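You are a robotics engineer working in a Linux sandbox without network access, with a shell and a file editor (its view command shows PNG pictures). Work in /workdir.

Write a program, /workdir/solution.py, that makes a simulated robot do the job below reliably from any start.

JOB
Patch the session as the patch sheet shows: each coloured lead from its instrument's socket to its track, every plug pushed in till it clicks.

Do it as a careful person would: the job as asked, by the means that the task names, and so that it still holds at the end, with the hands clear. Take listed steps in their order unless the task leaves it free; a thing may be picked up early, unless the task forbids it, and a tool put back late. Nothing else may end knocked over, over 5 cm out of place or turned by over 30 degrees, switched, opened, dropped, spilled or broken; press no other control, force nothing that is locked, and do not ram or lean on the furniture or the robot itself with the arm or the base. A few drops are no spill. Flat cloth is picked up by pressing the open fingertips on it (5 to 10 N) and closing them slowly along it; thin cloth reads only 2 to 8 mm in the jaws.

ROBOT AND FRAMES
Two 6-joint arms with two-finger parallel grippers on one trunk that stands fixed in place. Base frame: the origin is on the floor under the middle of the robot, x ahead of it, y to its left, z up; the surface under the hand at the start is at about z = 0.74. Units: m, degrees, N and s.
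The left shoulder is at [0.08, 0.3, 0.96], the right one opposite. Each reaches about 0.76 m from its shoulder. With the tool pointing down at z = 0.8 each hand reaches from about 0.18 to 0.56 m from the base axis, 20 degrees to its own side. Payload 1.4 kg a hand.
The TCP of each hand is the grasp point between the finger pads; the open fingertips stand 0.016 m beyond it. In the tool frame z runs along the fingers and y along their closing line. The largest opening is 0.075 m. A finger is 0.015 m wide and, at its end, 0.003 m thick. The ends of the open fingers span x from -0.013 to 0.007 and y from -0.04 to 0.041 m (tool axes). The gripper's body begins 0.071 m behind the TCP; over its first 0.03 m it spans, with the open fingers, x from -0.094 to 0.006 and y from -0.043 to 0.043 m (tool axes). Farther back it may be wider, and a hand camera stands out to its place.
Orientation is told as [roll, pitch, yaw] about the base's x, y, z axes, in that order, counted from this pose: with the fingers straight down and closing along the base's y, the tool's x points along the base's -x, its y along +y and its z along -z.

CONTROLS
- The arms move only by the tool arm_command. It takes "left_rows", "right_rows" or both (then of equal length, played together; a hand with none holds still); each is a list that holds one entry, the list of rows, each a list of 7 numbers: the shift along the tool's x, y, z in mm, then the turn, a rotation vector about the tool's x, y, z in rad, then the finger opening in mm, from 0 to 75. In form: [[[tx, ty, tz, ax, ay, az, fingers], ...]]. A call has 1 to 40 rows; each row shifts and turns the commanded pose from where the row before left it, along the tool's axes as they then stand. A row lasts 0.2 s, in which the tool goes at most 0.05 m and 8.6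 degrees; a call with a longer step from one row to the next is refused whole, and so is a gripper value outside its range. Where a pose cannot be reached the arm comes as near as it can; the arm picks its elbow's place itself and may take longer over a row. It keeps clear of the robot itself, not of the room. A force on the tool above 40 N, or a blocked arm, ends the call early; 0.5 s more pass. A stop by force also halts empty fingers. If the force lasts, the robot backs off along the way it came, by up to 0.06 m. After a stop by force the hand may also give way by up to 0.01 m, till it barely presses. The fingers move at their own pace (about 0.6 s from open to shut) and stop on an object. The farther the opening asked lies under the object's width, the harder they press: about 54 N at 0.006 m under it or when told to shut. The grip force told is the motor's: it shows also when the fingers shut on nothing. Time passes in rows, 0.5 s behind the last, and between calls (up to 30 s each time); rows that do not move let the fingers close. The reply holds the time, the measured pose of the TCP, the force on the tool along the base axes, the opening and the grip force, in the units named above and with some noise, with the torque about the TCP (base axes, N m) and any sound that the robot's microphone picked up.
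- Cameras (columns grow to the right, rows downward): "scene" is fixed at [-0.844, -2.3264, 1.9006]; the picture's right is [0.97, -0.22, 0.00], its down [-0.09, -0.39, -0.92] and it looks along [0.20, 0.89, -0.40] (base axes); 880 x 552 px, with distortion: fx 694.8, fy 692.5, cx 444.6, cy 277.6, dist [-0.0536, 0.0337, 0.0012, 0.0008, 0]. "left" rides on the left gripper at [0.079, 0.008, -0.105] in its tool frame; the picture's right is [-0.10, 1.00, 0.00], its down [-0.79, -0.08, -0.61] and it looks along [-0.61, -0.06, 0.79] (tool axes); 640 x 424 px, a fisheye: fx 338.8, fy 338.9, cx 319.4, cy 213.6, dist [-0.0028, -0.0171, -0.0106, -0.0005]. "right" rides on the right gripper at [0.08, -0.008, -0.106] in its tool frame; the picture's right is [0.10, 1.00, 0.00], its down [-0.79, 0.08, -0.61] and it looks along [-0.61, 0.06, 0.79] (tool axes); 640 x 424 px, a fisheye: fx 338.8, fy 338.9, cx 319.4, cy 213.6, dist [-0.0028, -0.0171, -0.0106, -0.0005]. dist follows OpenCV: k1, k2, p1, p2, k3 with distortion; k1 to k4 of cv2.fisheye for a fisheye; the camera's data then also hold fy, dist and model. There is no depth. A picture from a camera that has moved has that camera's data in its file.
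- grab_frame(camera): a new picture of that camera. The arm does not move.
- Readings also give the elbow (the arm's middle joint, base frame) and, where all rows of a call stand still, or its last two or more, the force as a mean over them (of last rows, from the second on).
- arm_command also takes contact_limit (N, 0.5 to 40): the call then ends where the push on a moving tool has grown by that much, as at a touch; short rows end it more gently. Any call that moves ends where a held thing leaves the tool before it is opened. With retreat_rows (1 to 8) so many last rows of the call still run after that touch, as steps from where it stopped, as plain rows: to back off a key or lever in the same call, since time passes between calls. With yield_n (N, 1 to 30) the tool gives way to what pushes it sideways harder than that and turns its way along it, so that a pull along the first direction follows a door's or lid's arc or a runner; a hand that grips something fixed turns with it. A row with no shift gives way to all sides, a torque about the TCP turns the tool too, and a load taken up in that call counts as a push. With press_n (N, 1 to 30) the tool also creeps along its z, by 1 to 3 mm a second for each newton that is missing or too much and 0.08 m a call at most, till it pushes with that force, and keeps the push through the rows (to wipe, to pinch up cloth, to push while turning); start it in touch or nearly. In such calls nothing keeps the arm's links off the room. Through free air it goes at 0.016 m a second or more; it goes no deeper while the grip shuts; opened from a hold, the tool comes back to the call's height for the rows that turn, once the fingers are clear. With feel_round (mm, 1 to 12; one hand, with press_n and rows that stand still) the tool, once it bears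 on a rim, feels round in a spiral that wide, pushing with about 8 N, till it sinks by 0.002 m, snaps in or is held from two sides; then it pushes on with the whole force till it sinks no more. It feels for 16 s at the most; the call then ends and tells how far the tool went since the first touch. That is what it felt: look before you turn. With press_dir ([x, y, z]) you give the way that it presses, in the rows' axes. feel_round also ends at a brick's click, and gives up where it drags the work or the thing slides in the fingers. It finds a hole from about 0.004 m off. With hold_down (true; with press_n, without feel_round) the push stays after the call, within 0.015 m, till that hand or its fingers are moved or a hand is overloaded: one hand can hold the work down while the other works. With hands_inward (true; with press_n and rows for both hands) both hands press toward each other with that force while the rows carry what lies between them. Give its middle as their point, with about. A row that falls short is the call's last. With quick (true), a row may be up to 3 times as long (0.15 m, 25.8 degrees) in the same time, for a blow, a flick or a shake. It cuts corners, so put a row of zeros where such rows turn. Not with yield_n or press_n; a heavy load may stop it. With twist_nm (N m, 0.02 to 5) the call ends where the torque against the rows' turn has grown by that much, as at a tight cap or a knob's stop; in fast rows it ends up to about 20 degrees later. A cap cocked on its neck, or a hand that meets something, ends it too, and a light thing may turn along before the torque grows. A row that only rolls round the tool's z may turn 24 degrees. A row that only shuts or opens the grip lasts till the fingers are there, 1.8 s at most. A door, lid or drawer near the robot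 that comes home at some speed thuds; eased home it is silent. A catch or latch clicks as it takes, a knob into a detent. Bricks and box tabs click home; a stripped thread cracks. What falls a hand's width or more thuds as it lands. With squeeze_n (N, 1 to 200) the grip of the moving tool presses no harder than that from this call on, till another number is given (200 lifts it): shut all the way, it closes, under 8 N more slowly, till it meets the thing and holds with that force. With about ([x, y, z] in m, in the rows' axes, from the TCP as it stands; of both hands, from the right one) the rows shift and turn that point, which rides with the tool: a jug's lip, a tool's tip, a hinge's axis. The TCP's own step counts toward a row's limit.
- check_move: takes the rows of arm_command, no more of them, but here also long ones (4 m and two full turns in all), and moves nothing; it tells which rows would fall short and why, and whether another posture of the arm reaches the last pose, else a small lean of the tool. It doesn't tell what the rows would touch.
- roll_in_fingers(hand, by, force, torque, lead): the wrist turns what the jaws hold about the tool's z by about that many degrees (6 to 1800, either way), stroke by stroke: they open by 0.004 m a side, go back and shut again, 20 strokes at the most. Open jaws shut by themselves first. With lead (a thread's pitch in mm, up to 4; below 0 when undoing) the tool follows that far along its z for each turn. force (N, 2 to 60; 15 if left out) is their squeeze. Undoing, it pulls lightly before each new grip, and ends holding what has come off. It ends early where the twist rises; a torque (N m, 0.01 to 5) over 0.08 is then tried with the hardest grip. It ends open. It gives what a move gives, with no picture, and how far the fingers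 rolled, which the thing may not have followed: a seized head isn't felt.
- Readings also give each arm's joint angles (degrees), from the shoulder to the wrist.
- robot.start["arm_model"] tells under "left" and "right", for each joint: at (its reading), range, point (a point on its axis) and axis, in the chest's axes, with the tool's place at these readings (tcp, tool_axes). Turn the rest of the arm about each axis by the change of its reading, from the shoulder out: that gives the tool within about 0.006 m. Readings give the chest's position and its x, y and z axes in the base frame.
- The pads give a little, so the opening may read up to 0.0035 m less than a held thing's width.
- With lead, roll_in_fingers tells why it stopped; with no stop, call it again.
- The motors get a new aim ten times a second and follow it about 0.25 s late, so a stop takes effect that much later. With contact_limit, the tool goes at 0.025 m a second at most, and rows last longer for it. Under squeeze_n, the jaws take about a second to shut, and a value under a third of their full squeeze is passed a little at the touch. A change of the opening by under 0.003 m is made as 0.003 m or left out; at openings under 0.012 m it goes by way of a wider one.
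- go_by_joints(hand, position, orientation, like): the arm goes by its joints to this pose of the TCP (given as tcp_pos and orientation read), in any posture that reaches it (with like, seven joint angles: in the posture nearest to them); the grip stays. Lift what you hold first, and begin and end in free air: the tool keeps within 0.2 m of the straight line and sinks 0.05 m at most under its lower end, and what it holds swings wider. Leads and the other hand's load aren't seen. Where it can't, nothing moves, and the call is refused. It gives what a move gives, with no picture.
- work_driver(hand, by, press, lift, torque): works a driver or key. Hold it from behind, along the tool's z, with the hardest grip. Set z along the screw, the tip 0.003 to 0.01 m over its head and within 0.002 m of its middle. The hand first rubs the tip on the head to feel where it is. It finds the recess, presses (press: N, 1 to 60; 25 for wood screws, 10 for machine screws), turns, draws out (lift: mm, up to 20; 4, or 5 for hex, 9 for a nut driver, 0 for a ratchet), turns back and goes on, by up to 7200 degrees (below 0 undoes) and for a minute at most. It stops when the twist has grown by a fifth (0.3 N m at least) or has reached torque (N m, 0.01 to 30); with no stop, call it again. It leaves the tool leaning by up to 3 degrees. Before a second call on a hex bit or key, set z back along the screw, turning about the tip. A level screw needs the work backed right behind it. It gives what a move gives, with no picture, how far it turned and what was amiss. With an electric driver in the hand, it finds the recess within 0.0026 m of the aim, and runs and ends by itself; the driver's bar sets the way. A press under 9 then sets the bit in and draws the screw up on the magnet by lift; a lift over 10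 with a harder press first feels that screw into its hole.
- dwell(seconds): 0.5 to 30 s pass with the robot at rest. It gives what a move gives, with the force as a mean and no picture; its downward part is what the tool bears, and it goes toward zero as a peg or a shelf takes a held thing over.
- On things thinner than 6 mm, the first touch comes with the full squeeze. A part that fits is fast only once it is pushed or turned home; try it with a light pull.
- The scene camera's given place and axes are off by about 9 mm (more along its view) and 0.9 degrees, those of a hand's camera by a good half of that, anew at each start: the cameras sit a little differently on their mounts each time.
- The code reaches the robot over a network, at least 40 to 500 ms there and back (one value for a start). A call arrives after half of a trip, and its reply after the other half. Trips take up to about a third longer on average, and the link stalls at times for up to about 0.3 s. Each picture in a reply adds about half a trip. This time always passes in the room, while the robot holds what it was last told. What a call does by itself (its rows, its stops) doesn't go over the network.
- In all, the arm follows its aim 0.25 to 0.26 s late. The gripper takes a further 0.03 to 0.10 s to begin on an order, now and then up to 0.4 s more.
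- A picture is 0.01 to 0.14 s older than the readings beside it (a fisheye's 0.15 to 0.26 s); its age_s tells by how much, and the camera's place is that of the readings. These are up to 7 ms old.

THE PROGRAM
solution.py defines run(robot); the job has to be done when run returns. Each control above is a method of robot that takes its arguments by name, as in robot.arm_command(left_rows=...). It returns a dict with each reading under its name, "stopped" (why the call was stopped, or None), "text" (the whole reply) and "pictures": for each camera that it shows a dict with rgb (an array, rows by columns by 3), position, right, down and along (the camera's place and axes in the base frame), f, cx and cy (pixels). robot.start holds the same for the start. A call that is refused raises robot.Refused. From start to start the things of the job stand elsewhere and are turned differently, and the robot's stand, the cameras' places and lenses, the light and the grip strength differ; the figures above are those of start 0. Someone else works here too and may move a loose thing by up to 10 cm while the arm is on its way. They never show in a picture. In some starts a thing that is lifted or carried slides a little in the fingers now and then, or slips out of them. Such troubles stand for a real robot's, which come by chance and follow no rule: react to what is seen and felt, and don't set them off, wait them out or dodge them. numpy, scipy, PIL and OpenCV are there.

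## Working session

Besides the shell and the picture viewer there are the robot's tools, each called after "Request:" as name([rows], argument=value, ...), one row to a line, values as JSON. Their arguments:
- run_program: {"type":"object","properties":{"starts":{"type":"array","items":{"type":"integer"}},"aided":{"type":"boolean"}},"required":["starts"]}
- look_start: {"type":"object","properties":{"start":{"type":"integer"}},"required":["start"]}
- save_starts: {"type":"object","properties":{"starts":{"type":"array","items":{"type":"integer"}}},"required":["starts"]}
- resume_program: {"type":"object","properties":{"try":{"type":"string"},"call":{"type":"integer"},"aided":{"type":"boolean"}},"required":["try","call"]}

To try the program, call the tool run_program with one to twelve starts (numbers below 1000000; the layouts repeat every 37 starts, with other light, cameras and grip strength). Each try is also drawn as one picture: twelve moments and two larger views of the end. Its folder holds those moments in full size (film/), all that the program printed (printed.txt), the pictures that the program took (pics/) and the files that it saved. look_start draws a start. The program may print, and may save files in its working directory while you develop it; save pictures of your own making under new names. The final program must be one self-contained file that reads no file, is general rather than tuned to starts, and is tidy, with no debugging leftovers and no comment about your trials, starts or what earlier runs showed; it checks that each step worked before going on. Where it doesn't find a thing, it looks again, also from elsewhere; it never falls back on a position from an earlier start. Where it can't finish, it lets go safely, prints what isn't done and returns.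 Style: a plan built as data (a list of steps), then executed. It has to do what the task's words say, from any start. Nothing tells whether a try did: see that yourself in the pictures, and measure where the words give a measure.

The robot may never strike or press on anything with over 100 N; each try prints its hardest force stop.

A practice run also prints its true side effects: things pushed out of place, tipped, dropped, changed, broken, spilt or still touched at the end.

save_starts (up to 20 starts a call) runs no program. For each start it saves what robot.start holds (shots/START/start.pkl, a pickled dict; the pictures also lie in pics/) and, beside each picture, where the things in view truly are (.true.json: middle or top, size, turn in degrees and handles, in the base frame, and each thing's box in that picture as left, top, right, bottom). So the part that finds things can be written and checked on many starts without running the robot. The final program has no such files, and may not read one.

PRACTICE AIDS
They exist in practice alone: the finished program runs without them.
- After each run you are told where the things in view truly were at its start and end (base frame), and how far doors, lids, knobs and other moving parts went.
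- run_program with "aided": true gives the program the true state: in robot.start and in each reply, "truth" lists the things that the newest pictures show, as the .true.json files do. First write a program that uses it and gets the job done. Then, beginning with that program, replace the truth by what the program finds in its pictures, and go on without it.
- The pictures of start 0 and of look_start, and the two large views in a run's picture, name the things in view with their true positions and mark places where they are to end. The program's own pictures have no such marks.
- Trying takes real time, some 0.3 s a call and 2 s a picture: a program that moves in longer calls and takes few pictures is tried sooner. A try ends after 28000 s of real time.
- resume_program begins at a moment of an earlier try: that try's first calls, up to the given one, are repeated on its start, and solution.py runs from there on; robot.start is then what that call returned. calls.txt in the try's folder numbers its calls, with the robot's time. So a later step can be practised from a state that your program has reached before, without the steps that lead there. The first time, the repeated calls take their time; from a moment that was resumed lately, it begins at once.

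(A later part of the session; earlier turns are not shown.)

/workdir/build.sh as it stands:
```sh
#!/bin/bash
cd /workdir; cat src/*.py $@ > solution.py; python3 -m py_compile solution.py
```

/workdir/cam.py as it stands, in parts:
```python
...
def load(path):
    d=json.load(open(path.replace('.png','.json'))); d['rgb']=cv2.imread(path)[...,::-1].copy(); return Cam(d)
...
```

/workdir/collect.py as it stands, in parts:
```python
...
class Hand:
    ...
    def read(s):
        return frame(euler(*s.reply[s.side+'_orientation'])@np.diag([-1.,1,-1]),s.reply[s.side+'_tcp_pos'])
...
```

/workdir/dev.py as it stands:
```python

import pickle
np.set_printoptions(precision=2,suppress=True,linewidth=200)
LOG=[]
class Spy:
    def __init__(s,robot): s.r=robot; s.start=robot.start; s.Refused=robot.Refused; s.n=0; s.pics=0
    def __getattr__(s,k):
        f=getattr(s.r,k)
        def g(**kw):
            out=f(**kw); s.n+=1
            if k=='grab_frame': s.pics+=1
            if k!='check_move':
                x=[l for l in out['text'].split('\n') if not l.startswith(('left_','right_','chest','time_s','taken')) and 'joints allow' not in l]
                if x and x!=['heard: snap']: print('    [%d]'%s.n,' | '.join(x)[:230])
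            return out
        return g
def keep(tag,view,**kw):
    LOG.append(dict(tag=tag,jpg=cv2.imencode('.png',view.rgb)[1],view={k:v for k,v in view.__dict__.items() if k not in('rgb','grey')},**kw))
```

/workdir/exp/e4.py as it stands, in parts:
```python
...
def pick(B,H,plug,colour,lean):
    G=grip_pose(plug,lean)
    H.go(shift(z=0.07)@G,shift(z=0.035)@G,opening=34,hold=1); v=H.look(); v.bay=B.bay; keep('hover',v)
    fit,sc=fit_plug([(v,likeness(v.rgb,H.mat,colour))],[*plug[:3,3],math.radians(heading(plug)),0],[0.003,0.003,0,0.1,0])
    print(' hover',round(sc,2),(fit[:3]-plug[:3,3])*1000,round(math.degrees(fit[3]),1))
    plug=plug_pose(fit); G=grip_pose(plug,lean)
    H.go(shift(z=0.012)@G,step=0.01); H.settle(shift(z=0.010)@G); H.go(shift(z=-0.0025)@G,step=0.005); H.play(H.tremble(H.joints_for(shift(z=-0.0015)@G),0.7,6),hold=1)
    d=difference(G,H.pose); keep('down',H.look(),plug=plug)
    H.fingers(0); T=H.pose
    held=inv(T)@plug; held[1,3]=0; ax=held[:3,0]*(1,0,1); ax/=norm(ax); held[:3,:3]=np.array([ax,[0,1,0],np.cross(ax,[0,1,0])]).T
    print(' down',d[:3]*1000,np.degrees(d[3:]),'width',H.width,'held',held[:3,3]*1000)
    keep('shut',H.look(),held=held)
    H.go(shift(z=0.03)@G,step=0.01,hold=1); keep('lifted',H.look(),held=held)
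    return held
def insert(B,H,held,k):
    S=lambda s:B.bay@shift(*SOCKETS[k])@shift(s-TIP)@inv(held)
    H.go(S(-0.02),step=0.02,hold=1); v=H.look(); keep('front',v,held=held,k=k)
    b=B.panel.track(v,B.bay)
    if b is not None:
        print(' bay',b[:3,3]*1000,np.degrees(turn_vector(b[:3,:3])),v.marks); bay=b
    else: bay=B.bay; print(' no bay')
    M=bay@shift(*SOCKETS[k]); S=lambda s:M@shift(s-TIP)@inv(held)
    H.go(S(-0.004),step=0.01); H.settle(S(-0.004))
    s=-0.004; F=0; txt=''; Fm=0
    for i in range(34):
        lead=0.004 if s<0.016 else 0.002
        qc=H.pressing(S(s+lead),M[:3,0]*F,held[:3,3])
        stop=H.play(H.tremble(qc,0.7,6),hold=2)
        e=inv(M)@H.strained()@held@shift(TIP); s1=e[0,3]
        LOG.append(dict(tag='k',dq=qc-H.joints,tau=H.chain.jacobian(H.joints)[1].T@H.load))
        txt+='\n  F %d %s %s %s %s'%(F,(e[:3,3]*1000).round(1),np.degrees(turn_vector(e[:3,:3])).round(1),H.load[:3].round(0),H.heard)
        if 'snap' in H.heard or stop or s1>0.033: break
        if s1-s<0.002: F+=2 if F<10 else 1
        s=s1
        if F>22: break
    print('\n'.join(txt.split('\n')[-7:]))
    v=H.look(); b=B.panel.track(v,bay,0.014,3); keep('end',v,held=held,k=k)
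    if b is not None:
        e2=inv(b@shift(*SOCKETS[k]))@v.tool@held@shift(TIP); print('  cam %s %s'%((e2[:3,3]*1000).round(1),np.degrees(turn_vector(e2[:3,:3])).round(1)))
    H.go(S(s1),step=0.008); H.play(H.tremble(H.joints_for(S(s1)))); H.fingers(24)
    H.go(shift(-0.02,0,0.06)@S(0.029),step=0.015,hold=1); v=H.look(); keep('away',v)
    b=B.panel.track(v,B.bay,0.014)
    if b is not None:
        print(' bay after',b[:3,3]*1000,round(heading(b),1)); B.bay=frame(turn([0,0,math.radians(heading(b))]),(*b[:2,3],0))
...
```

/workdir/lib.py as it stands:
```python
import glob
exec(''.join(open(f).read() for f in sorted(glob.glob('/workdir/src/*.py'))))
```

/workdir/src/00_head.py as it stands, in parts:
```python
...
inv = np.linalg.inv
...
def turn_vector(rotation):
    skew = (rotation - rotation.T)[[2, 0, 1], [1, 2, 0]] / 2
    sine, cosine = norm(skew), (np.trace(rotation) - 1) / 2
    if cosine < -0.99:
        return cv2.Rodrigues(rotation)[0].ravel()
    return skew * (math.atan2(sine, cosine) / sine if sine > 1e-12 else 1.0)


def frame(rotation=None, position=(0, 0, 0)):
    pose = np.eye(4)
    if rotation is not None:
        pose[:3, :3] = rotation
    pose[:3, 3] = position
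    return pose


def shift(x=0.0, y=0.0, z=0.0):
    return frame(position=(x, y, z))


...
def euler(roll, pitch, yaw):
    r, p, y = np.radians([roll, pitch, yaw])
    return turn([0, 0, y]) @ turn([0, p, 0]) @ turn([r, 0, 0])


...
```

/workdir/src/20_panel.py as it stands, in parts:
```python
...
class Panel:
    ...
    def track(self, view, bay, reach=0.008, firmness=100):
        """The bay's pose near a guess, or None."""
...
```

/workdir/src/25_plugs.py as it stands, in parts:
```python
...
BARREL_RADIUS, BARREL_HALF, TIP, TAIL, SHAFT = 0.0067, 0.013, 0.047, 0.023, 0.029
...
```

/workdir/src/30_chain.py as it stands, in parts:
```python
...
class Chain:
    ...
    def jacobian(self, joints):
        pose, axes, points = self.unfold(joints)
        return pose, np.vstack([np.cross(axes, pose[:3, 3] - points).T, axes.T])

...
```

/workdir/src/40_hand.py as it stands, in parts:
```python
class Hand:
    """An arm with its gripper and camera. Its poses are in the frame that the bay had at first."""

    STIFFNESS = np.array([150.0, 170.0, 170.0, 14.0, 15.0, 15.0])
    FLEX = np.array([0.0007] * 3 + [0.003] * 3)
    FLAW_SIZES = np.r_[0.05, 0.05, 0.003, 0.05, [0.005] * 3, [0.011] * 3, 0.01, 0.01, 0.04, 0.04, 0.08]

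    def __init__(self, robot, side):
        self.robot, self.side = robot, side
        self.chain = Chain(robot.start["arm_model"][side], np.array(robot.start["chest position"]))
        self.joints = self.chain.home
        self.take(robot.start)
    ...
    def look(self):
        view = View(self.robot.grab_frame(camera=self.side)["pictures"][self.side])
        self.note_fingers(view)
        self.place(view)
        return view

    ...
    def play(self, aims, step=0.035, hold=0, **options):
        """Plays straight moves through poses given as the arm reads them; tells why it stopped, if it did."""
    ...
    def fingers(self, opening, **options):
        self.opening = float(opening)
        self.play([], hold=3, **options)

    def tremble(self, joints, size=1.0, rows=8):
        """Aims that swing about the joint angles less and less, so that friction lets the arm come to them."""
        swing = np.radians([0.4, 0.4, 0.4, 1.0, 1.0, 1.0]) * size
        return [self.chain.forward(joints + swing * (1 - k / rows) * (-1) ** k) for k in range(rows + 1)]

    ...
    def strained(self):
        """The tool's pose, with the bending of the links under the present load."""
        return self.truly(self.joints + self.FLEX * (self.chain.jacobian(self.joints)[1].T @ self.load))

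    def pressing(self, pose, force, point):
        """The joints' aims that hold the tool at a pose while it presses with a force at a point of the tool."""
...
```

Request:
run_program(starts=[3,2,5,6])

```text
start 3: the program ran to its end; ended at 214 s after 115 calls; force stops 0; side effects: none; picture: runs/013_start3/film.png
truly, at the start (base frame, m): red jack lead middle [0.398, 0.096, 0.751]; red jack plug middle [0.5, 0.118, 0.755], turned -90.0 degrees; red jack plug middle [0.5, 0.074, 0.755], turned -90.0 degrees; orange jack lead middle [0.398, -0.496, 0.751]; orange jack plug middle [0.5, -0.473, 0.755], turned -90.0 degrees; orange jack plug middle [0.5, -0.517, 0.755], turned -90.0 degrees; yellow jack lead middle [0.338, -0.041, 0.751]; yellow jack plug middle [0.44, -0.018, 0.755], turned -90.0 degrees; yellow jack plug middle [0.44, -0.062, 0.755], turned -90.0 degrees; green jack lead middle [0.338, -0.28, 0.751]; green jack plug middle [0.44, -0.258, 0.755], turned -90.0 degrees; green jack plug middle [0.44, -0.302, 0.755], turned -90.0 degrees; blue jack lead middle [0.398, 0.188, 0.751]; blue jack plug middle [0.5, 0.21, 0.755], turned -90.0 degrees; blue jack plug middle [0.5, 0.166, 0.755], turned -90.0 degrees; purple jack lead middle [0.398, -0.591, 0.751]
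truly, at the end (base frame, m): red jack lead middle [0.398, 0.096, 0.751]; red jack plug middle [0.5, 0.118, 0.755], turned -90.0 degrees; red jack plug middle [0.5, 0.074, 0.755], turned -90.0 degrees; orange jack lead middle [0.398, -0.496, 0.751]; orange jack plug middle [0.5, -0.473, 0.755], turned -90.0 degrees; orange jack plug middle [0.5, -0.517, 0.755], turned -90.0 degrees; yellow jack lead middle [0.339, -0.041, 0.751]; yellow jack plug middle [0.441, -0.018, 0.755], turned -90.0 degrees; yellow jack plug middle [0.441, -0.062, 0.755], turned -90.0 degrees; green jack lead middle [0.388, -0.211, 0.79]; green jack plug middle [0.491, -0.198, 0.782], turned -90.0 degrees; green jack plug middle [0.486, -0.223, 0.823], turned -90.0 degrees; blue jack lead middle [0.398, 0.188, 0.751]; blue jack plug middle [0.5, 0.21, 0.755], turned -90.0 degrees; blue jack plug middle [0.5, 0.166, 0.755], turned -90.0 degrees; purple jack lead middle [0.399, -0.591, 0.751]
   [62] stops so far: 1 | stopped in row 1 (right hand): the arm was blocked; the commanded pose is now the measured one
  F 17 [19.5 -1.5 -0. ] [ 0.3  1.4 -0. ] [-14.   2.  -6.] 
  F 18 [19.4 -1.8 -0.7] [ 0.3  1.7 -0.2] [-15.   0.  -7.] 
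  F 19 [20.1 -1.8  0.2] [ 0.3  1.9 -0.1] [-15.   1.  -8.] 
  F 20 [19.6 -2.  -0.4] [ 0.1  1.9 -0.2] [-19.  -0.  -8.] 
  F 21 [21.9 -1.6  1.4] [ 0.3  1.4 -0.2] [-16.   2.  -8.] 
  F 21 [22.8 -2.3  1.1] [ 0.4  1.5 -0.2] [-20.   0.  -7.] 
  F 22 [22.2 -1.6 -0.7] [ 0.5  2.1 -0.1] [  6.   1. -11.] 
  cam [20.6 -0.7 -0.2] [0.6 2.  0.1]
    [64] stops so far: 1
    [65] stops so far: 1
    [66] stops so far: 1
    [67] stops so far: 1
 bay after [ 1.97  0.88 -0.5 ] 0.0
    [69] stops so far: 1
green 4 [(0.56, -68.0, -86.0, -31), (0.48, -2.0, 22.0, 1)]
    [71] stops so far: 1
 hover 0.68 [-0.92 -0.51  0.  ] -28.8
    [73] stops so far: 1
    [74] stops so far: 1
    [75] stops so far: 1
    [76] stops so far: 1
    [77] stops so far: 1
    [79] stops so far: 1
 down [1.63 0.04 0.43] [-0.25 -0.22  0.1 ] width 0.0132 held [-2.42  0.   10.5 ]
    [81] stops so far: 1
    [83] stops so far: 1
 bay [ 1.93  0.76 -0.12] [ 0.03 -0.08  0.08] 34
    [85] stops so far: 1
    [86] stops so far: 1
    [87] stops so far: 1
    [88] stops so far: 1
    [89] stops so far: 1
    [90] stops so far: 1
    [91] stops so far: 1
    [92] stops so far: 1
    [93] stops so far: 1
    [94] stops so far: 1
    [95] stops so far: 1
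    [96] stops so far: 1
    [97] stops so far: 1
    [98] stops so far: 1
    [99] stops so far: 1
    [100] stops so far: 1
    [101] stops so far: 1
    [102] stops so far: 1
    [103] stops so far: 1
    [104] stops so far: 1
    [105] stops so far: 1
    [106] stops so far: 1
    [107] stops so far: 1
    [108] stops so far: 1
    [109] stops so far: 2 | stopped in row 4 (right hand): the arm was blocked; the commanded pose is now the measured one
  F 16 [20.5 -2.1  1.5] [ 0.2  1.1 -0.4] [-14.  -0.  -7.] 
  F 17 [23.2 -1.7  3.6] [ 0.5  0.6 -0.4] [-12.   1.  -5.] 
  F 17 [23.2 -2.1  2.7] [ 0.3  1.1 -0.3] [-18.  -0.  -3.] 
  F 18 [24.4 -1.9  3.6] [ 0.4  0.9 -0.4] [-14.   1.  -4.] 
  F 19 [25.1 -1.9  4.1] [ 0.5  1.4 -0.4] [-17.  -0.  -4.] 
  F 20 [25.1 -1.9  4. ] [ 0.5  1.3 -0.4] [-17.  -1.  -5.] 
  F 21 [18.6 -2.1 -0.2] [ 0.5  3.1 -0.1] [ 1.  1. -3.] 
  cam [15.9 -0.5 -0.8] [0.6 3.2 0.1]
    [111] stops so far: 2
    [112] stops so far: 2
    [113] stops so far: 2
    [114] stops so far: 2
 bay after [ 3.89  1.24 -0.46] 0.1

start 2: the program ran to its end; ended at 199 s after 113 calls; force stops 0; side effects: none; picture: runs/013_start2/film.png
truly, at the start (base frame, m): red jack lead middle [0.364, 0.114, 0.751]; red jack plug middle [0.467, 0.126, 0.755], turned -95.0 degrees; red jack plug middle [0.463, 0.083, 0.755], turned -95.0 degrees; orange jack lead middle [0.398, -0.495, 0.751]; orange jack plug middle [0.5, -0.473, 0.755], turned -90.0 degrees; orange jack plug middle [0.5, -0.517, 0.755], turned -90.0 degrees; yellow jack lead middle [0.338, -0.04, 0.751]; yellow jack plug middle [0.44, -0.018, 0.755], turned -90.0 degrees; yellow jack plug middle [0.44, -0.062, 0.755], turned -90.0 degrees; green jack lead middle [0.338, -0.28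, 0.751]; green jack plug middle [0.44, -0.258, 0.755], turned -90.0 degrees; green jack plug middle [0.44, -0.302, 0.755], turned -90.0 degrees; blue jack lead middle [0.372, 0.205, 0.751]; blue jack plug middle [0.475, 0.218, 0.755], turned -95.0 degrees; blue jack plug middle [0.471, 0.174, 0.755], turned -95.0 degrees; purple jack lead middle [0.398, -0.59, 0.751]
truly, at the end (base frame, m): red jack lead middle [0.364, 0.114, 0.751]; red jack plug middle [0.467, 0.126, 0.755], turned -95.0 degrees; red jack plug middle [0.463, 0.083, 0.755], turned -95.0 degrees; orange jack lead middle [0.399, -0.495, 0.751]; orange jack plug middle [0.501, -0.473, 0.755], turned -90.0 degrees; orange jack plug middle [0.501, -0.517, 0.755], turned -90.0 degrees; yellow jack lead middle [0.339, -0.04, 0.751]; yellow jack plug middle [0.441, -0.018, 0.755], turned -90.0 degrees; yellow jack plug middle [0.441, -0.062, 0.755], turned -90.0 degrees; green jack lead middle [0.387, -0.212, 0.793]; green jack plug middle [0.487, -0.197, 0.782], turned -90.0 degrees; green jack plug middle [0.487, -0.222, 0.824], turned -90.0 degrees; blue jack lead middle [0.372, 0.205, 0.751]; blue jack plug middle [0.475, 0.218, 0.755], turned -95.0 degrees; blue jack plug middle [0.471, 0.174, 0.755], turned -95.0 degrees; purple jack lead middle [0.399, -0.59, 0.751]
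16  0.71] [ 0.    0.28 -0.09] 22
    [61] stops so far: 1 | stopped in row 9 (right hand): the arm was blocked; the commanded pose is now the measured one
  F 15 [18.5 -3.1 -1.1] [-0.2  1.5 -0.1] [-14.   0.  -4.] 
  F 16 [19.3 -3.1 -0.9] [-0.1  1.3 -0.2] [-12.   1.  -7.] 
  F 17 [18.7 -3.6 -1.6] [-0.1  1.8 -0.1] [-17.  -0.  -7.] 
  F 18 [19.4 -3.8 -1.1] [-0.2  1.7 -0.2] [-14.  -2.  -8.] 
  F 19 [19.4 -3.9 -1.1] [-0.2  1.8 -0.2] [-18.  -1.  -8.] 
  F 20 [20.3 -3.7 -0.3] [-0.   1.7 -0.2] [-15.  -1.  -9.] 
  F 21 [19.2 -1.4 -2. ] [0.6 2.6 0.1] [  4.   2. -10.] 
  cam [18.6 -0.4 -0.7] [0.7 2.7 0.3]
    [63] stops so far: 1
    [64] stops so far: 1
    [65] stops so far: 1
    [66] stops so far: 1
 bay after [1.25 0.41 0.15] 0.0
    [68] stops so far: 1
green 4 [(0.62, -69.0, -86.0, -29), (0.5, -5.0, 22.0, 0)]
    [70] stops so far: 1
 hover 0.82 [-2.04 -0.21  0.  ] -28.5
    [72] stops so far: 1
    [73] stops so far: 1
    [74] stops so far: 1
    [75] stops so far: 1
    [76] stops so far: 1
    [78] stops so far: 1
 down [ 0.2  -0.36 -0.4 ] [-0.2  -0.01  0.19] width 0.0132 held [-3.74  0.   10.72]
    [80] stops so far: 1
    [82] stops so far: 1
 bay [1.53 0.41 0.24] [ 0.01  0.09 -0.  ] 25
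    [84] stops so far: 1
    [85] stops so far: 1
    [86] stops so far: 1
    [87] stops so far: 1
    [88] stops so far: 1
    [89] stops so far: 1
    [90] stops so far: 1
    [91] stops so far: 1
    [92] stops so far: 1
    [93] stops so far: 1
    [94] stops so far: 1
    [95] stops so far: 1
    [96] stops so far: 1
    [97] stops so far: 1
    [98] stops so far: 1
    [99] stops so far: 1
    [100] stops so far: 1
    [101] stops so far: 1
    [102] stops so far: 1
    [103] stops so far: 1
    [104] stops so far: 1
    [105] stops so far: 1
    [106] stops so far: 1
    [107] stops so far: 2 | stopped in row 7 (right hand): the arm was blocked; the commanded pose is now the measured one
  F 15 [18.2 -3.4  0.1] [-0.3  1.  -0.3] [-11.   0.  -6.] 
  F 16 [18.6 -3.3  0.4] [-0.2  0.9 -0.1] [-12.  -0.  -5.] 
  F 17 [20.2 -3.5  1.3] [-0.5  0.7 -0.2] [-14.  -0.  -6.] 
  F 18 [21.6 -4.   2.6] [-0.1  0.7 -0.4] [-15.   0.  -3.] 
  F 19 [22.  -4.1  2.2] [-0.3  0.9 -0.5] [-16.  -0.  -4.] 
  F 20 [22.6 -4.3  2.5] [-0.2  1.  -0.4] [-16.  -2.  -6.] 
  F 21 [18.6 -2.  -1.4] [ 0.4  2.4 -0.1] [ 4.  2. -9.] 
  cam [17.4 -0.3 -0.3] [0.5 2.3 0.1]
    [109] stops so far: 2
    [110] stops so far: 2
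    [111] stops so far: 2
    [112] stops so far: 2
 bay after [ 3.25  0.47 -0.19] 0.1

start 5: the program ran to its end; ended at 178 s after 104 calls; force stops 0; side effects: none; picture: runs/013_start5/film.png
truly, at the start (base frame, m): red jack lead middle [0.329, 0.218, 0.751]; red jack plug middle [0.432, 0.233, 0.755], turned -94.0 degrees; red jack plug middle [0.429, 0.189, 0.755], turned -93.0 degrees; orange jack lead middle [0.348, -0.396, 0.751]; orange jack plug middle [0.45, -0.373, 0.755], turned -90.0 degrees; orange jack plug middle [0.45, -0.417, 0.755], turned -90.0 degrees; yellow jack lead middle [0.288, 0.059, 0.751]; yellow jack plug middle [0.39, 0.082, 0.755], turned -90.0 degrees; yellow jack plug middle [0.39, 0.038, 0.755], turned -90.0 degrees; green jack lead middle [0.288, -0.18, 0.751]; green jack plug middle [0.39, -0.158, 0.755], turned -90.0 degrees; green jack plug middle [0.39, -0.202, 0.755], turned -90.0 degrees; blue jack lead middle [0.334, 0.31, 0.751]; blue jack plug middle [0.438, 0.325, 0.755], turned -94.0 degrees; blue jack plug middle [0.435, 0.281, 0.755], turned -93.0 degrees; purple jack lead middle [0.348, -0.491, 0.751]
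truly, at the end (base frame, m): red jack lead middle [0.329, 0.218, 0.751]; red jack plug middle [0.432, 0.233, 0.755], turned -94.0 degrees; red jack plug middle [0.429, 0.189, 0.755], turned -93.0 degrees; orange jack lead middle [0.349, -0.396, 0.751]; orange jack plug middle [0.45, -0.373, 0.755], turned -90.0 degrees; orange jack plug middle [0.451, -0.417, 0.755], turned -90.0 degrees; yellow jack lead middle [0.289, 0.059, 0.751]; yellow jack plug middle [0.391, 0.082, 0.755], turned -90.0 degrees; yellow jack plug middle [0.391, 0.038, 0.755], turned -90.0 degrees; green jack lead middle [0.347, -0.113, 0.793]; green jack plug middle [0.448, -0.098, 0.782], turned -90.0 degrees; green jack plug middle [0.448, -0.123, 0.824], turned -90.0 degrees; blue jack lead middle [0.334, 0.31, 0.751]; blue jack plug middle [0.438, 0.325, 0.755], turned -94.0 degrees; blue jack plug middle [0.435, 0.281, 0.755], turned -93.0 degrees; purple jack lead middle [0.349, -0.491, 0.751]
right [5.  2.  2.  3.1 2.1 3.1 1.8 1.  2.8 3.6] [-0.4  0.   0.4  0.3 -1.2 -0.1 -0.5  0.2  0.1  0.4 -0.5  0.  -1.2  0.5  0.2] 3
green 11 [(0.62, -72.0, -47.0, 0), (0.61, -72.0, -91.0, 1)]
 hover 0.71 [-1.32  0.25  0.  ] -0.2
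 down [ 1.27 -0.17  0.04] [-0.   -0.22  0.14] width 0.0134 held [-1.72  0.   10.4 ]
 bay [0.43 0.9  0.63] [ 0.1  -0.37 -0.12] 26
  F 13 [22.8 -2.7 -1.4] [ 0.2  1.5 -0.1] [-12.   1.  -4.] 
  F 14 [23.7 -2.8 -1.3] [ 0.4  1.4 -0.2] [-13.   1.  -4.] 
  F 15 [23.2 -3.5 -2.6] [ 0.2  2.1 -0.2] [-16.  -0.  -7.] 
  F 16 [24.3 -3.1 -2. ] [ 0.6  1.8 -0.2] [-16.   2.  -6.] 
  F 17 [25.7 -3.6 -1.7] [ 0.7  1.6 -0.3] [-14.   0.  -9.] 
  F 18 [26.8 -3.6 -1.8] [ 0.5  1.6 -0.3] [-16.   0.  -9.] 
  F 19 [29.8 -3.7 -1.1] [ 0.7  1.4 -0.4] [-15.  -0. -11.] heard: snap
  cam [28.9 -0.4  0.6] [0.9 0.4 0.2]
 bay after [0.83 0.9  0.01] 0.1
green 4 [(0.58, -69.0, -86.0, -33)]
 hover 0.78 [-1.61  1.15  0.  ] -32.8
 down [ 0.41 -1.49 -0.47] [-0.35  0.03  0.27] width 0.0132 held [-3.43  0.   10.33]
 bay [0.88 1.15 0.21] [ 0.04 -0.29  0.02] 32
  F 12 [17.6 -3.3  0.8] [-0.   0.9 -0.2] [-13.  -0.  -1.] 
  F 13 [17.6 -3.5  0.9] [ 0.   1.  -0.1] [-14.  -1.  -1.] 
  F 14 [18.2 -3.6  0.6] [ 0.1  0.9 -0.3] [-16.   0.  -1.] 
  F 15 [19.7 -3.6  1. ] [ 0.3  0.9 -0.3] [-14.  -1.  -4.] 
  F 16 [20.9 -3.2  1.4] [ 0.2  0.8 -0.3] [-16.  -0.  -1.] 
  F 17 [26.4 -3.7  2. ] [ 0.5  0.2 -0.6] [-12.  -1.  -7.] 
  F 17 [31.3 -3.8  1.2] [ 0.1  0.4 -0.5] [-12.  -1. -10.] heard: snap
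  cam [27.6 -0.4  2.5] [ 0.2 -1.4  0. ]
 bay after [2.83 0.75 0.93] 0.1

start 6: the program ran to its end; ended at 213 s after 108 calls; force stops 0; side effects: none; picture: runs/013_start6/film.png
truly, at the start (base frame, m): red jack lead middle [0.376, 0.117, 0.751]; red jack plug middle [0.479, 0.134, 0.755], turned -93.0 degrees; red jack plug middle [0.477, 0.09, 0.755], turned -93.0 degrees; orange jack lead middle [0.398, -0.495, 0.751]; orange jack plug middle [0.5, -0.473, 0.755], turned -90.0 degrees; orange jack plug middle [0.5, -0.517, 0.755], turned -90.0 degrees; yellow jack lead middle [0.338, -0.04, 0.751]; yellow jack plug middle [0.44, -0.018, 0.755], turned -90.0 degrees; yellow jack plug middle [0.44, -0.062, 0.755], turned -90.0 degrees; green jack lead middle [0.338, -0.28, 0.751]; green jack plug middle [0.44, -0.258, 0.755], turned -90.0 degrees; green jack plug middle [0.44, -0.302, 0.755], turned -90.0 degrees; blue jack lead middle [0.381, 0.209, 0.751]; blue jack plug middle [0.484, 0.226, 0.755], turned -93.0 degrees; blue jack plug middle [0.481, 0.182, 0.755], turned -93.0 degrees; purple jack lead middle [0.398, -0.59, 0.751]
truly, at the end (base frame, m): red jack lead middle [0.376, 0.117, 0.751]; red jack plug middle [0.479, 0.134, 0.755], turned -93.0 degrees; red jack plug middle [0.477, 0.09, 0.755], turned -93.0 degrees; orange jack lead middle [0.398, -0.495, 0.751]; orange jack plug middle [0.5, -0.473, 0.755], turned -90.0 degrees; orange jack plug middle [0.5, -0.517, 0.755], turned -90.0 degrees; yellow jack lead middle [0.338, -0.04, 0.751]; yellow jack plug middle [0.44, -0.018, 0.755], turned -90.0 degrees; yellow jack plug middle [0.44, -0.062, 0.755], turned -90.0 degrees; green jack lead middle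 [0.391, -0.217, 0.796]; green jack plug middle [0.486, -0.197, 0.782], turned -90.0 degrees; green jack plug middle [0.497, -0.222, 0.824], turned -90.0 degrees; blue jack lead middle [0.381, 0.209, 0.751]; blue jack plug middle [0.484, 0.226, 0.755], turned -93.0 degrees; blue jack plug middle [0.481, 0.182, 0.755], turned -93.0 degrees; purple jack lead middle [0.398, -0.59, 0.751]

green 11 [(0.56, -71.0, -91.0, 0), (0.56, -72.0, -47.0, 0)]
 hover 0.65 [-1.52 -0.56  0.  ] -0.6
 down [-0.72 -0.39  0.32] [-0.21  0.08  0.55] width 0.0133 held [-2.57  0.   11.13]
 bay [-0.74  1.04  0.6 ] [-0.    0.35 -0.02] 23
    [61] stops so far: 1 | stopped in row 9 (right hand): the arm was blocked; the commanded pose is now the measured one
  F 16 [17.5 -4.4 -0.5] [-0.2  1.3 -0.4] [-16.   0.  -5.] 
  F 17 [18.1 -4.4  0.4] [-0.2  1.  -0.4] [-12.   0.  -7.] 
  F 18 [18.1 -4.3 -0.3] [-0.3  1.6 -0.3] [-15.   0.  -8.] 
  F 19 [18.6 -4.2  0.2] [-0.3  1.3 -0.3] [-14.  -0.  -8.] 
  F 20 [18.1 -4.9 -0.2] [-0.5  1.5 -0.3] [-17.  -2.  -9.] 
  F 21 [19.1 -4.6  0.6] [-0.2  1.3 -0.3] [-17.   0.  -8.] 
  F 22 [19.  -2.3 -1.2] [0.1 2.1 0.1] [  6.   2. -14.] 
  cam [18.1 -0.4  0.3] [0.3 1.8 0.2]
    [63] stops so far: 1
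    [64] stops so far: 1
    [65] stops so far: 1
    [66] stops so far: 1
 bay after [ 1.43  0.86 -0.2 ] 0.0
    [68] stops so far: 1
green 4 [(0.56, -69.0, -85.0, -30), (0.46, -5.0, 22.0, -1)]
    [70] stops so far: 1
 hover 0.68 [-2.65 -0.27  0.  ] -29.7
    [72] stops so far: 1
    [73] stops so far: 1
    [74] stops so far: 1
    [75] stops so far: 1
    [76] stops so far: 1
    [78] stops so far: 1
 down [ 0.28 -1.06 -0.01] [-0.33 -0.35 -0.03] width 0.0133 held [-2.75  0.   10.15]
    [80] stops so far: 1
    [82] stops so far: 1
 bay [1.12 1.42 0.11] [0.   0.22 0.12] 24
    [84] stops so far: 1
    [85] stops so far: 1
    [86] stops so far: 1
    [87] stops so far: 1
    [88] stops so far: 1
    [89] stops so far: 1
    [90] stops so far: 1
    [91] stops so far: 1
    [92] stops so far: 1
    [93] stops so far: 1
    [94] stops so far: 1
    [95] stops so far: 1
    [96] stops so far: 1
    [97] stops so far: 1
    [98] stops so far: 1
    [99] stops so far: 1
    [100] stops so far: 1
    [101] stops so far: 1
    [102] heard: snap | stops so far: 1
  F 11 [18.7 -3.5  0.7] [-0.3  0.4 -0.4] [-9. -0. -2.] 
  F 12 [18.4 -4.2  0.1] [-0.4  0.8 -0.5] [-13.  -2.  -2.] 
  F 13 [19.  -4.1  0.5] [-0.4  0.7 -0.6] [-11.  -1.  -6.] 
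  F 14 [19.8 -4.1  0.2] [-0.4  0.5 -0.5] [-12.  -1.  -6.] 
  F 15 [21.7 -4.3  0.6] [-0.2  0.3 -0.4] [-12.   0.  -5.] 
  F 16 [25.6 -4.2  1.5] [-0.4 -0.1 -0.5] [-11.  -1.  -6.] 
  F 16 [28.5 -4.1  1.2] [-0.1  0.3 -0.6] [-13.   0.  -9.] heard: snap
  cam [26.9 -0.4  2.3] [ 0.2 -0.6 -0.2]
    [104] stops so far: 1
    [105] stops so far: 1
    [106] stops so far: 1
    [107] stops so far: 1
 bay after [ 2.7   1.04 -0.58] 0.1
```

```bash
cd /workdir && sed -i "s/if x and x!=\['heard: snap'\]/x=[l for l in x if not l.startswith(('stops so far','heard: snap'))]\n                if x/" dev.py && cat > a12.py <<'E'
from lib import *
import pickle
np.set_printoptions(precision=2,suppress=True,linewidth=200)
for s in (3,2,5,6):
    LOG,mat,mount=pickle.load(open(f'runs/013_start{s}/out.pkl','rb'))
    K=[e for e in LOG if e['tag']=='k']
    dq=np.array([e['dq'] for e in K]); tau=-np.array([e['tau'] for e in K])
    ok=np.abs(dq[:,3]*14-tau[:,3])<1.5; dq,tau=dq[ok],tau[ok]
    r=[np.polyfit(dq[:,j],tau[:,j],1) for j in range(6)]
    print(s,'K',np.array([a[0] for a in r]),'b',np.array([a[1] for a in r]),'res',np.array([np.std(tau[:,j]-np.polyval(r[j],dq[:,j])) for j in range(6)]),'max',np.abs(tau).max(0))
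for a,b in list(zip(np.degrees(dq),tau))[:24:2]: print(a,b)
E
python3 a12.py
```

```text
3 K [241.19 338.46 329.24  13.14  11.77  -6.22] b [-0.42 -0.61 -1.39  0.1   0.01  0.02] res [0.51 0.78 1.31 0.27 0.11 0.03] max [2.58 6.27 9.7  5.12 1.09 0.11]
2 K [231.85 358.93 279.25  13.02  13.05  -6.41] b [-0.45  0.15 -1.27  0.06 -0.04 -0.01] res [0.44 0.75 1.46 0.23 0.11 0.04] max [1.6  6.13 9.26 4.82 0.74 0.09]
5 K [281.26 448.43 270.59  13.77  12.69   4.24] b [-0.57  0.42 -0.55 -0.   -0.01 -0.02] res [0.59 0.67 1.35 0.22 0.09 0.04] max [3.63 6.75 8.35 4.16 1.57 0.1 ]
6 K [ 79.08 340.78 275.89  13.15  12.44  -4.86] b [-0.4  -1.35 -0.   -0.03  0.01  0.01] res [0.54 0.89 1.57 0.25 0.08 0.03] max [1.82 6.32 9.26 4.76 0.86 0.07]
[-0.08  0.12  0.07 -0.23  0.13  0.19] [ 0.28  0.2   0.27  0.14 -0.08 -0.03]
[-0.16  0.18 -0.67 -1.28 -0.05  0.06] [-0.08 -0.96 -0.62 -0.29  0.11 -0.01]
[-0.23  0.09  0.08 -2.94 -0.11 -0.05] [-0.12  0.09 -0.9  -0.55  0.   -0.02]
[-0.22  0.27 -0.36 -4.9   0.14  0.1 ] [-0.2  -0.62 -1.79 -1.03  0.05 -0.01]
[-0.18 -0.07 -0.68 -8.24  1.32  0.21] [-0.28 -4.05 -4.11 -2.    0.3  -0.02]
[ -0.24  -0.2   -0.75 -10.45   1.31  -0.03] [-0.8  -3.67 -5.16 -2.6   0.38  0.04]
[ -0.26  -0.4   -0.72 -12.5    1.63   0.1 ] [-1.06 -3.78 -5.61 -2.87  0.46 -0.03]
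[ -0.28  -0.36  -1.34 -13.76   2.13  -0.01] [-0.5  -4.74 -6.66 -3.39  0.28  0.05]
[ -0.1   -0.61  -1.22 -16.11   2.72   0.08] [-1.61 -4.22 -7.27 -3.75  0.61 -0.04]
[ -0.2   -0.72  -1.11 -18.43   3.02   0.13] [-1.74 -5.63 -8.12 -4.16  0.79 -0.  ]
[ -0.34  -0.68  -1.65 -19.87   3.2    0.22] [-1.05 -6.32 -9.26 -4.76  0.53  0.04]
[-0.21 -0.08 -0.46  0.35 -0.29 -0.28] [-0.05  0.02  0.17  0.1   0.01 -0.02]
```

```bash
cd /workdir && sed -i 's/STIFFNESS = np.array(\[150.0, 170.0, 170.0, 14.0, 15.0, 15.0\])/STIFFNESS = np.array([280.0, 320.0, 300.0, 13.3, 13.0, 13.0])/' src/40_hand.py && cat >> dev.py <<'E'
_out=open('log.txt','w'); _print=print
def print(*a): _print(*a,file=_out,flush=True)
E
python3 - <<'E'
s=open('/workdir/exp/e4.py').read()
a=s.index('    s=-0.004; F=0'); b=s.index("    v=H.look(); b=B.panel.track(v,bay,0.014,3); keep('end'")
s=s[:a]+'''    st=dict(s=-0.004,dz=0,dy=0)
    def push(F,lead,pitch=0,yaw=0,**kw):
        P=M@shift(0,st['dy'],st['dz'])@frame(euler(0,pitch,yaw))@shift(st['s']+lead-TIP)@inv(held)
        qc=H.pressing(P,M[:3,0]*F,held[:3,3])
        stop=H.play(H.tremble(qc,0.6,6),hold=3,**kw)
        e=inv(M)@H.strained()@held@shift(TIP); ds=e[0,3]-st['s']; st['s']=e[0,3]
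        LOG.append(dict(tag='k',dq=qc-H.joints,tau=H.chain.jacobian(H.joints)[1].T@H.load))
        print('  F%2d p%4.1f y%4.1f %s %s %s %s %s'%(F,pitch,yaw,(e[:3,3]*1000).round(1),np.degrees(turn_vector(e[:3,:3])).round(1),H.load[:3].round(0),H.load[3:].round(1),H.heard))
        return ds
    for i in range(10):
        ds=push(2,0.004)
        if st['s']>0.013: break
    if k>7:
        for i in range(3): push(4,0.001)
        for p,y in ((1,0),(0,0),(-1,0),(-2,0),(-3,0),(-1,0),(-1,1),(-1,2),(-1,-1),(-1,-2),(-1,0)):
            push(4,0.001,p,y)
            if H.heard: break
        for F in range(5,19):
            if H.heard or st['s']>0.033: break
            push(F,0.001,-1,0)
    else:
        H.fingers(0,squeeze_n=18); print('light',H.width,H.reply['right_gripper_force'])
        for F in range(3,19):
            if H.heard or st['s']>0.033: break
            push(F,0.001)
    s1=st['s']
'''+s[b:]
s=s.replace("H.fingers(0); T=H.pose","H.fingers(0,squeeze_n=200); T=H.pose")
open('/workdir/exp/e5.py','w').write(s)
E
./build.sh dev.py exp/e5.py
```

```text
(no output)
```

Request:
run_program(starts=[3,2])

```text
start 3: the program ran to its end; ended at 256 s after 125 calls; force stops 0; side effects: none; picture: runs/014_start3/film.png
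truly, at the start (base frame, m): red jack lead middle [0.398, 0.096, 0.751]; red jack plug middle [0.5, 0.118, 0.755], turned -90.0 degrees; red jack plug middle [0.5, 0.074, 0.755], turned -90.0 degrees; orange jack lead middle [0.398, -0.496, 0.751]; orange jack plug middle [0.5, -0.473, 0.755], turned -90.0 degrees; orange jack plug middle [0.5, -0.517, 0.755], turned -90.0 degrees; yellow jack lead middle [0.338, -0.041, 0.751]; yellow jack plug middle [0.44, -0.018, 0.755], turned -90.0 degrees; yellow jack plug middle [0.44, -0.062, 0.755], turned -90.0 degrees; green jack lead middle [0.338, -0.28, 0.751]; green jack plug middle [0.44, -0.258, 0.755], turned -90.0 degrees; green jack plug middle [0.44, -0.302, 0.755], turned -90.0 degrees; blue jack lead middle [0.398, 0.188, 0.751]; blue jack plug middle [0.5, 0.21, 0.755], turned -90.0 degrees; blue jack plug middle [0.5, 0.166, 0.755], turned -90.0 degrees; purple jack lead middle [0.398, -0.591, 0.751]
truly, at the end (base frame, m): red jack lead middle [0.398, 0.096, 0.751]; red jack plug middle [0.5, 0.118, 0.755], turned -90.0 degrees; red jack plug middle [0.5, 0.074, 0.755], turned -90.0 degrees; orange jack lead middle [0.398, -0.496, 0.751]; orange jack plug middle [0.5, -0.473, 0.755], turned -90.0 degrees; orange jack plug middle [0.5, -0.517, 0.755], turned -90.0 degrees; yellow jack lead middle [0.339, -0.04, 0.751]; yellow jack plug middle [0.441, -0.018, 0.755], turned -90.0 degrees; yellow jack plug middle [0.44, -0.062, 0.755], turned -90.0 degrees; green jack lead middle [0.393, -0.209, 0.791]; green jack plug middle [0.498, -0.198, 0.782], turned -90.0 degrees; green jack plug middle [0.487, -0.223, 0.824], turned -90.0 degrees; blue jack lead middle [0.398, 0.188, 0.751]; blue jack plug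 middle [0.5, 0.21, 0.755], turned -90.0 degrees; blue jack plug middle [0.5, 0.166, 0.755], turned -90.0 degrees; purple jack lead middle [0.398, -0.591, 0.751]

start 2: the program ran to its end; ended at 249 s after 127 calls; force stops 0; side effects: none; picture: runs/014_start2/film.png
truly, at the start (base frame, m): red jack lead middle [0.364, 0.114, 0.751]; red jack plug middle [0.467, 0.126, 0.755], turned -95.0 degrees; red jack plug middle [0.463, 0.083, 0.755], turned -95.0 degrees; orange jack lead middle [0.398, -0.495, 0.751]; orange jack plug middle [0.5, -0.473, 0.755], turned -90.0 degrees; orange jack plug middle [0.5, -0.517, 0.755], turned -90.0 degrees; yellow jack lead middle [0.338, -0.04, 0.751]; yellow jack plug middle [0.44, -0.018, 0.755], turned -90.0 degrees; yellow jack plug middle [0.44, -0.062, 0.755], turned -90.0 degrees; green jack lead middle [0.338, -0.28, 0.751]; green jack plug middle [0.44, -0.258, 0.755], turned -90.0 degrees; green jack plug middle [0.44, -0.302, 0.755], turned -90.0 degrees; blue jack lead middle [0.372, 0.205, 0.751]; blue jack plug middle [0.475, 0.218, 0.755], turned -95.0 degrees; blue jack plug middle [0.471, 0.174, 0.755], turned -95.0 degrees; purple jack lead middle [0.398, -0.59, 0.751]
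truly, at the end (base frame, m): red jack lead middle [0.364, 0.114, 0.751]; red jack plug middle [0.467, 0.126, 0.755], turned -95.0 degrees; red jack plug middle [0.463, 0.083, 0.755], turned -95.0 degrees; orange jack lead middle [0.399, -0.495, 0.751]; orange jack plug middle [0.5, -0.473, 0.755], turned -90.0 degrees; orange jack plug middle [0.5, -0.517, 0.755], turned -90.0 degrees; yellow jack lead middle [0.339, -0.04, 0.751]; yellow jack plug middle [0.44, -0.018, 0.755], turned -90.0 degrees; yellow jack plug middle [0.44, -0.062, 0.755], turned -90.0 degrees; green jack lead middle [0.39, -0.21, 0.792]; green jack plug middle [0.493, -0.197, 0.782], turned -90.0 degrees; green jack plug middle [0.487, -0.222, 0.824], turned -90.0 degrees; blue jack lead middle [0.372, 0.205, 0.751]; blue jack plug middle [0.475, 0.218, 0.755], turned -95.0 degrees; blue jack plug middle [0.471, 0.174, 0.755], turned -95.0 degrees; purple jack lead middle [0.399, -0.59, 0.751]
```

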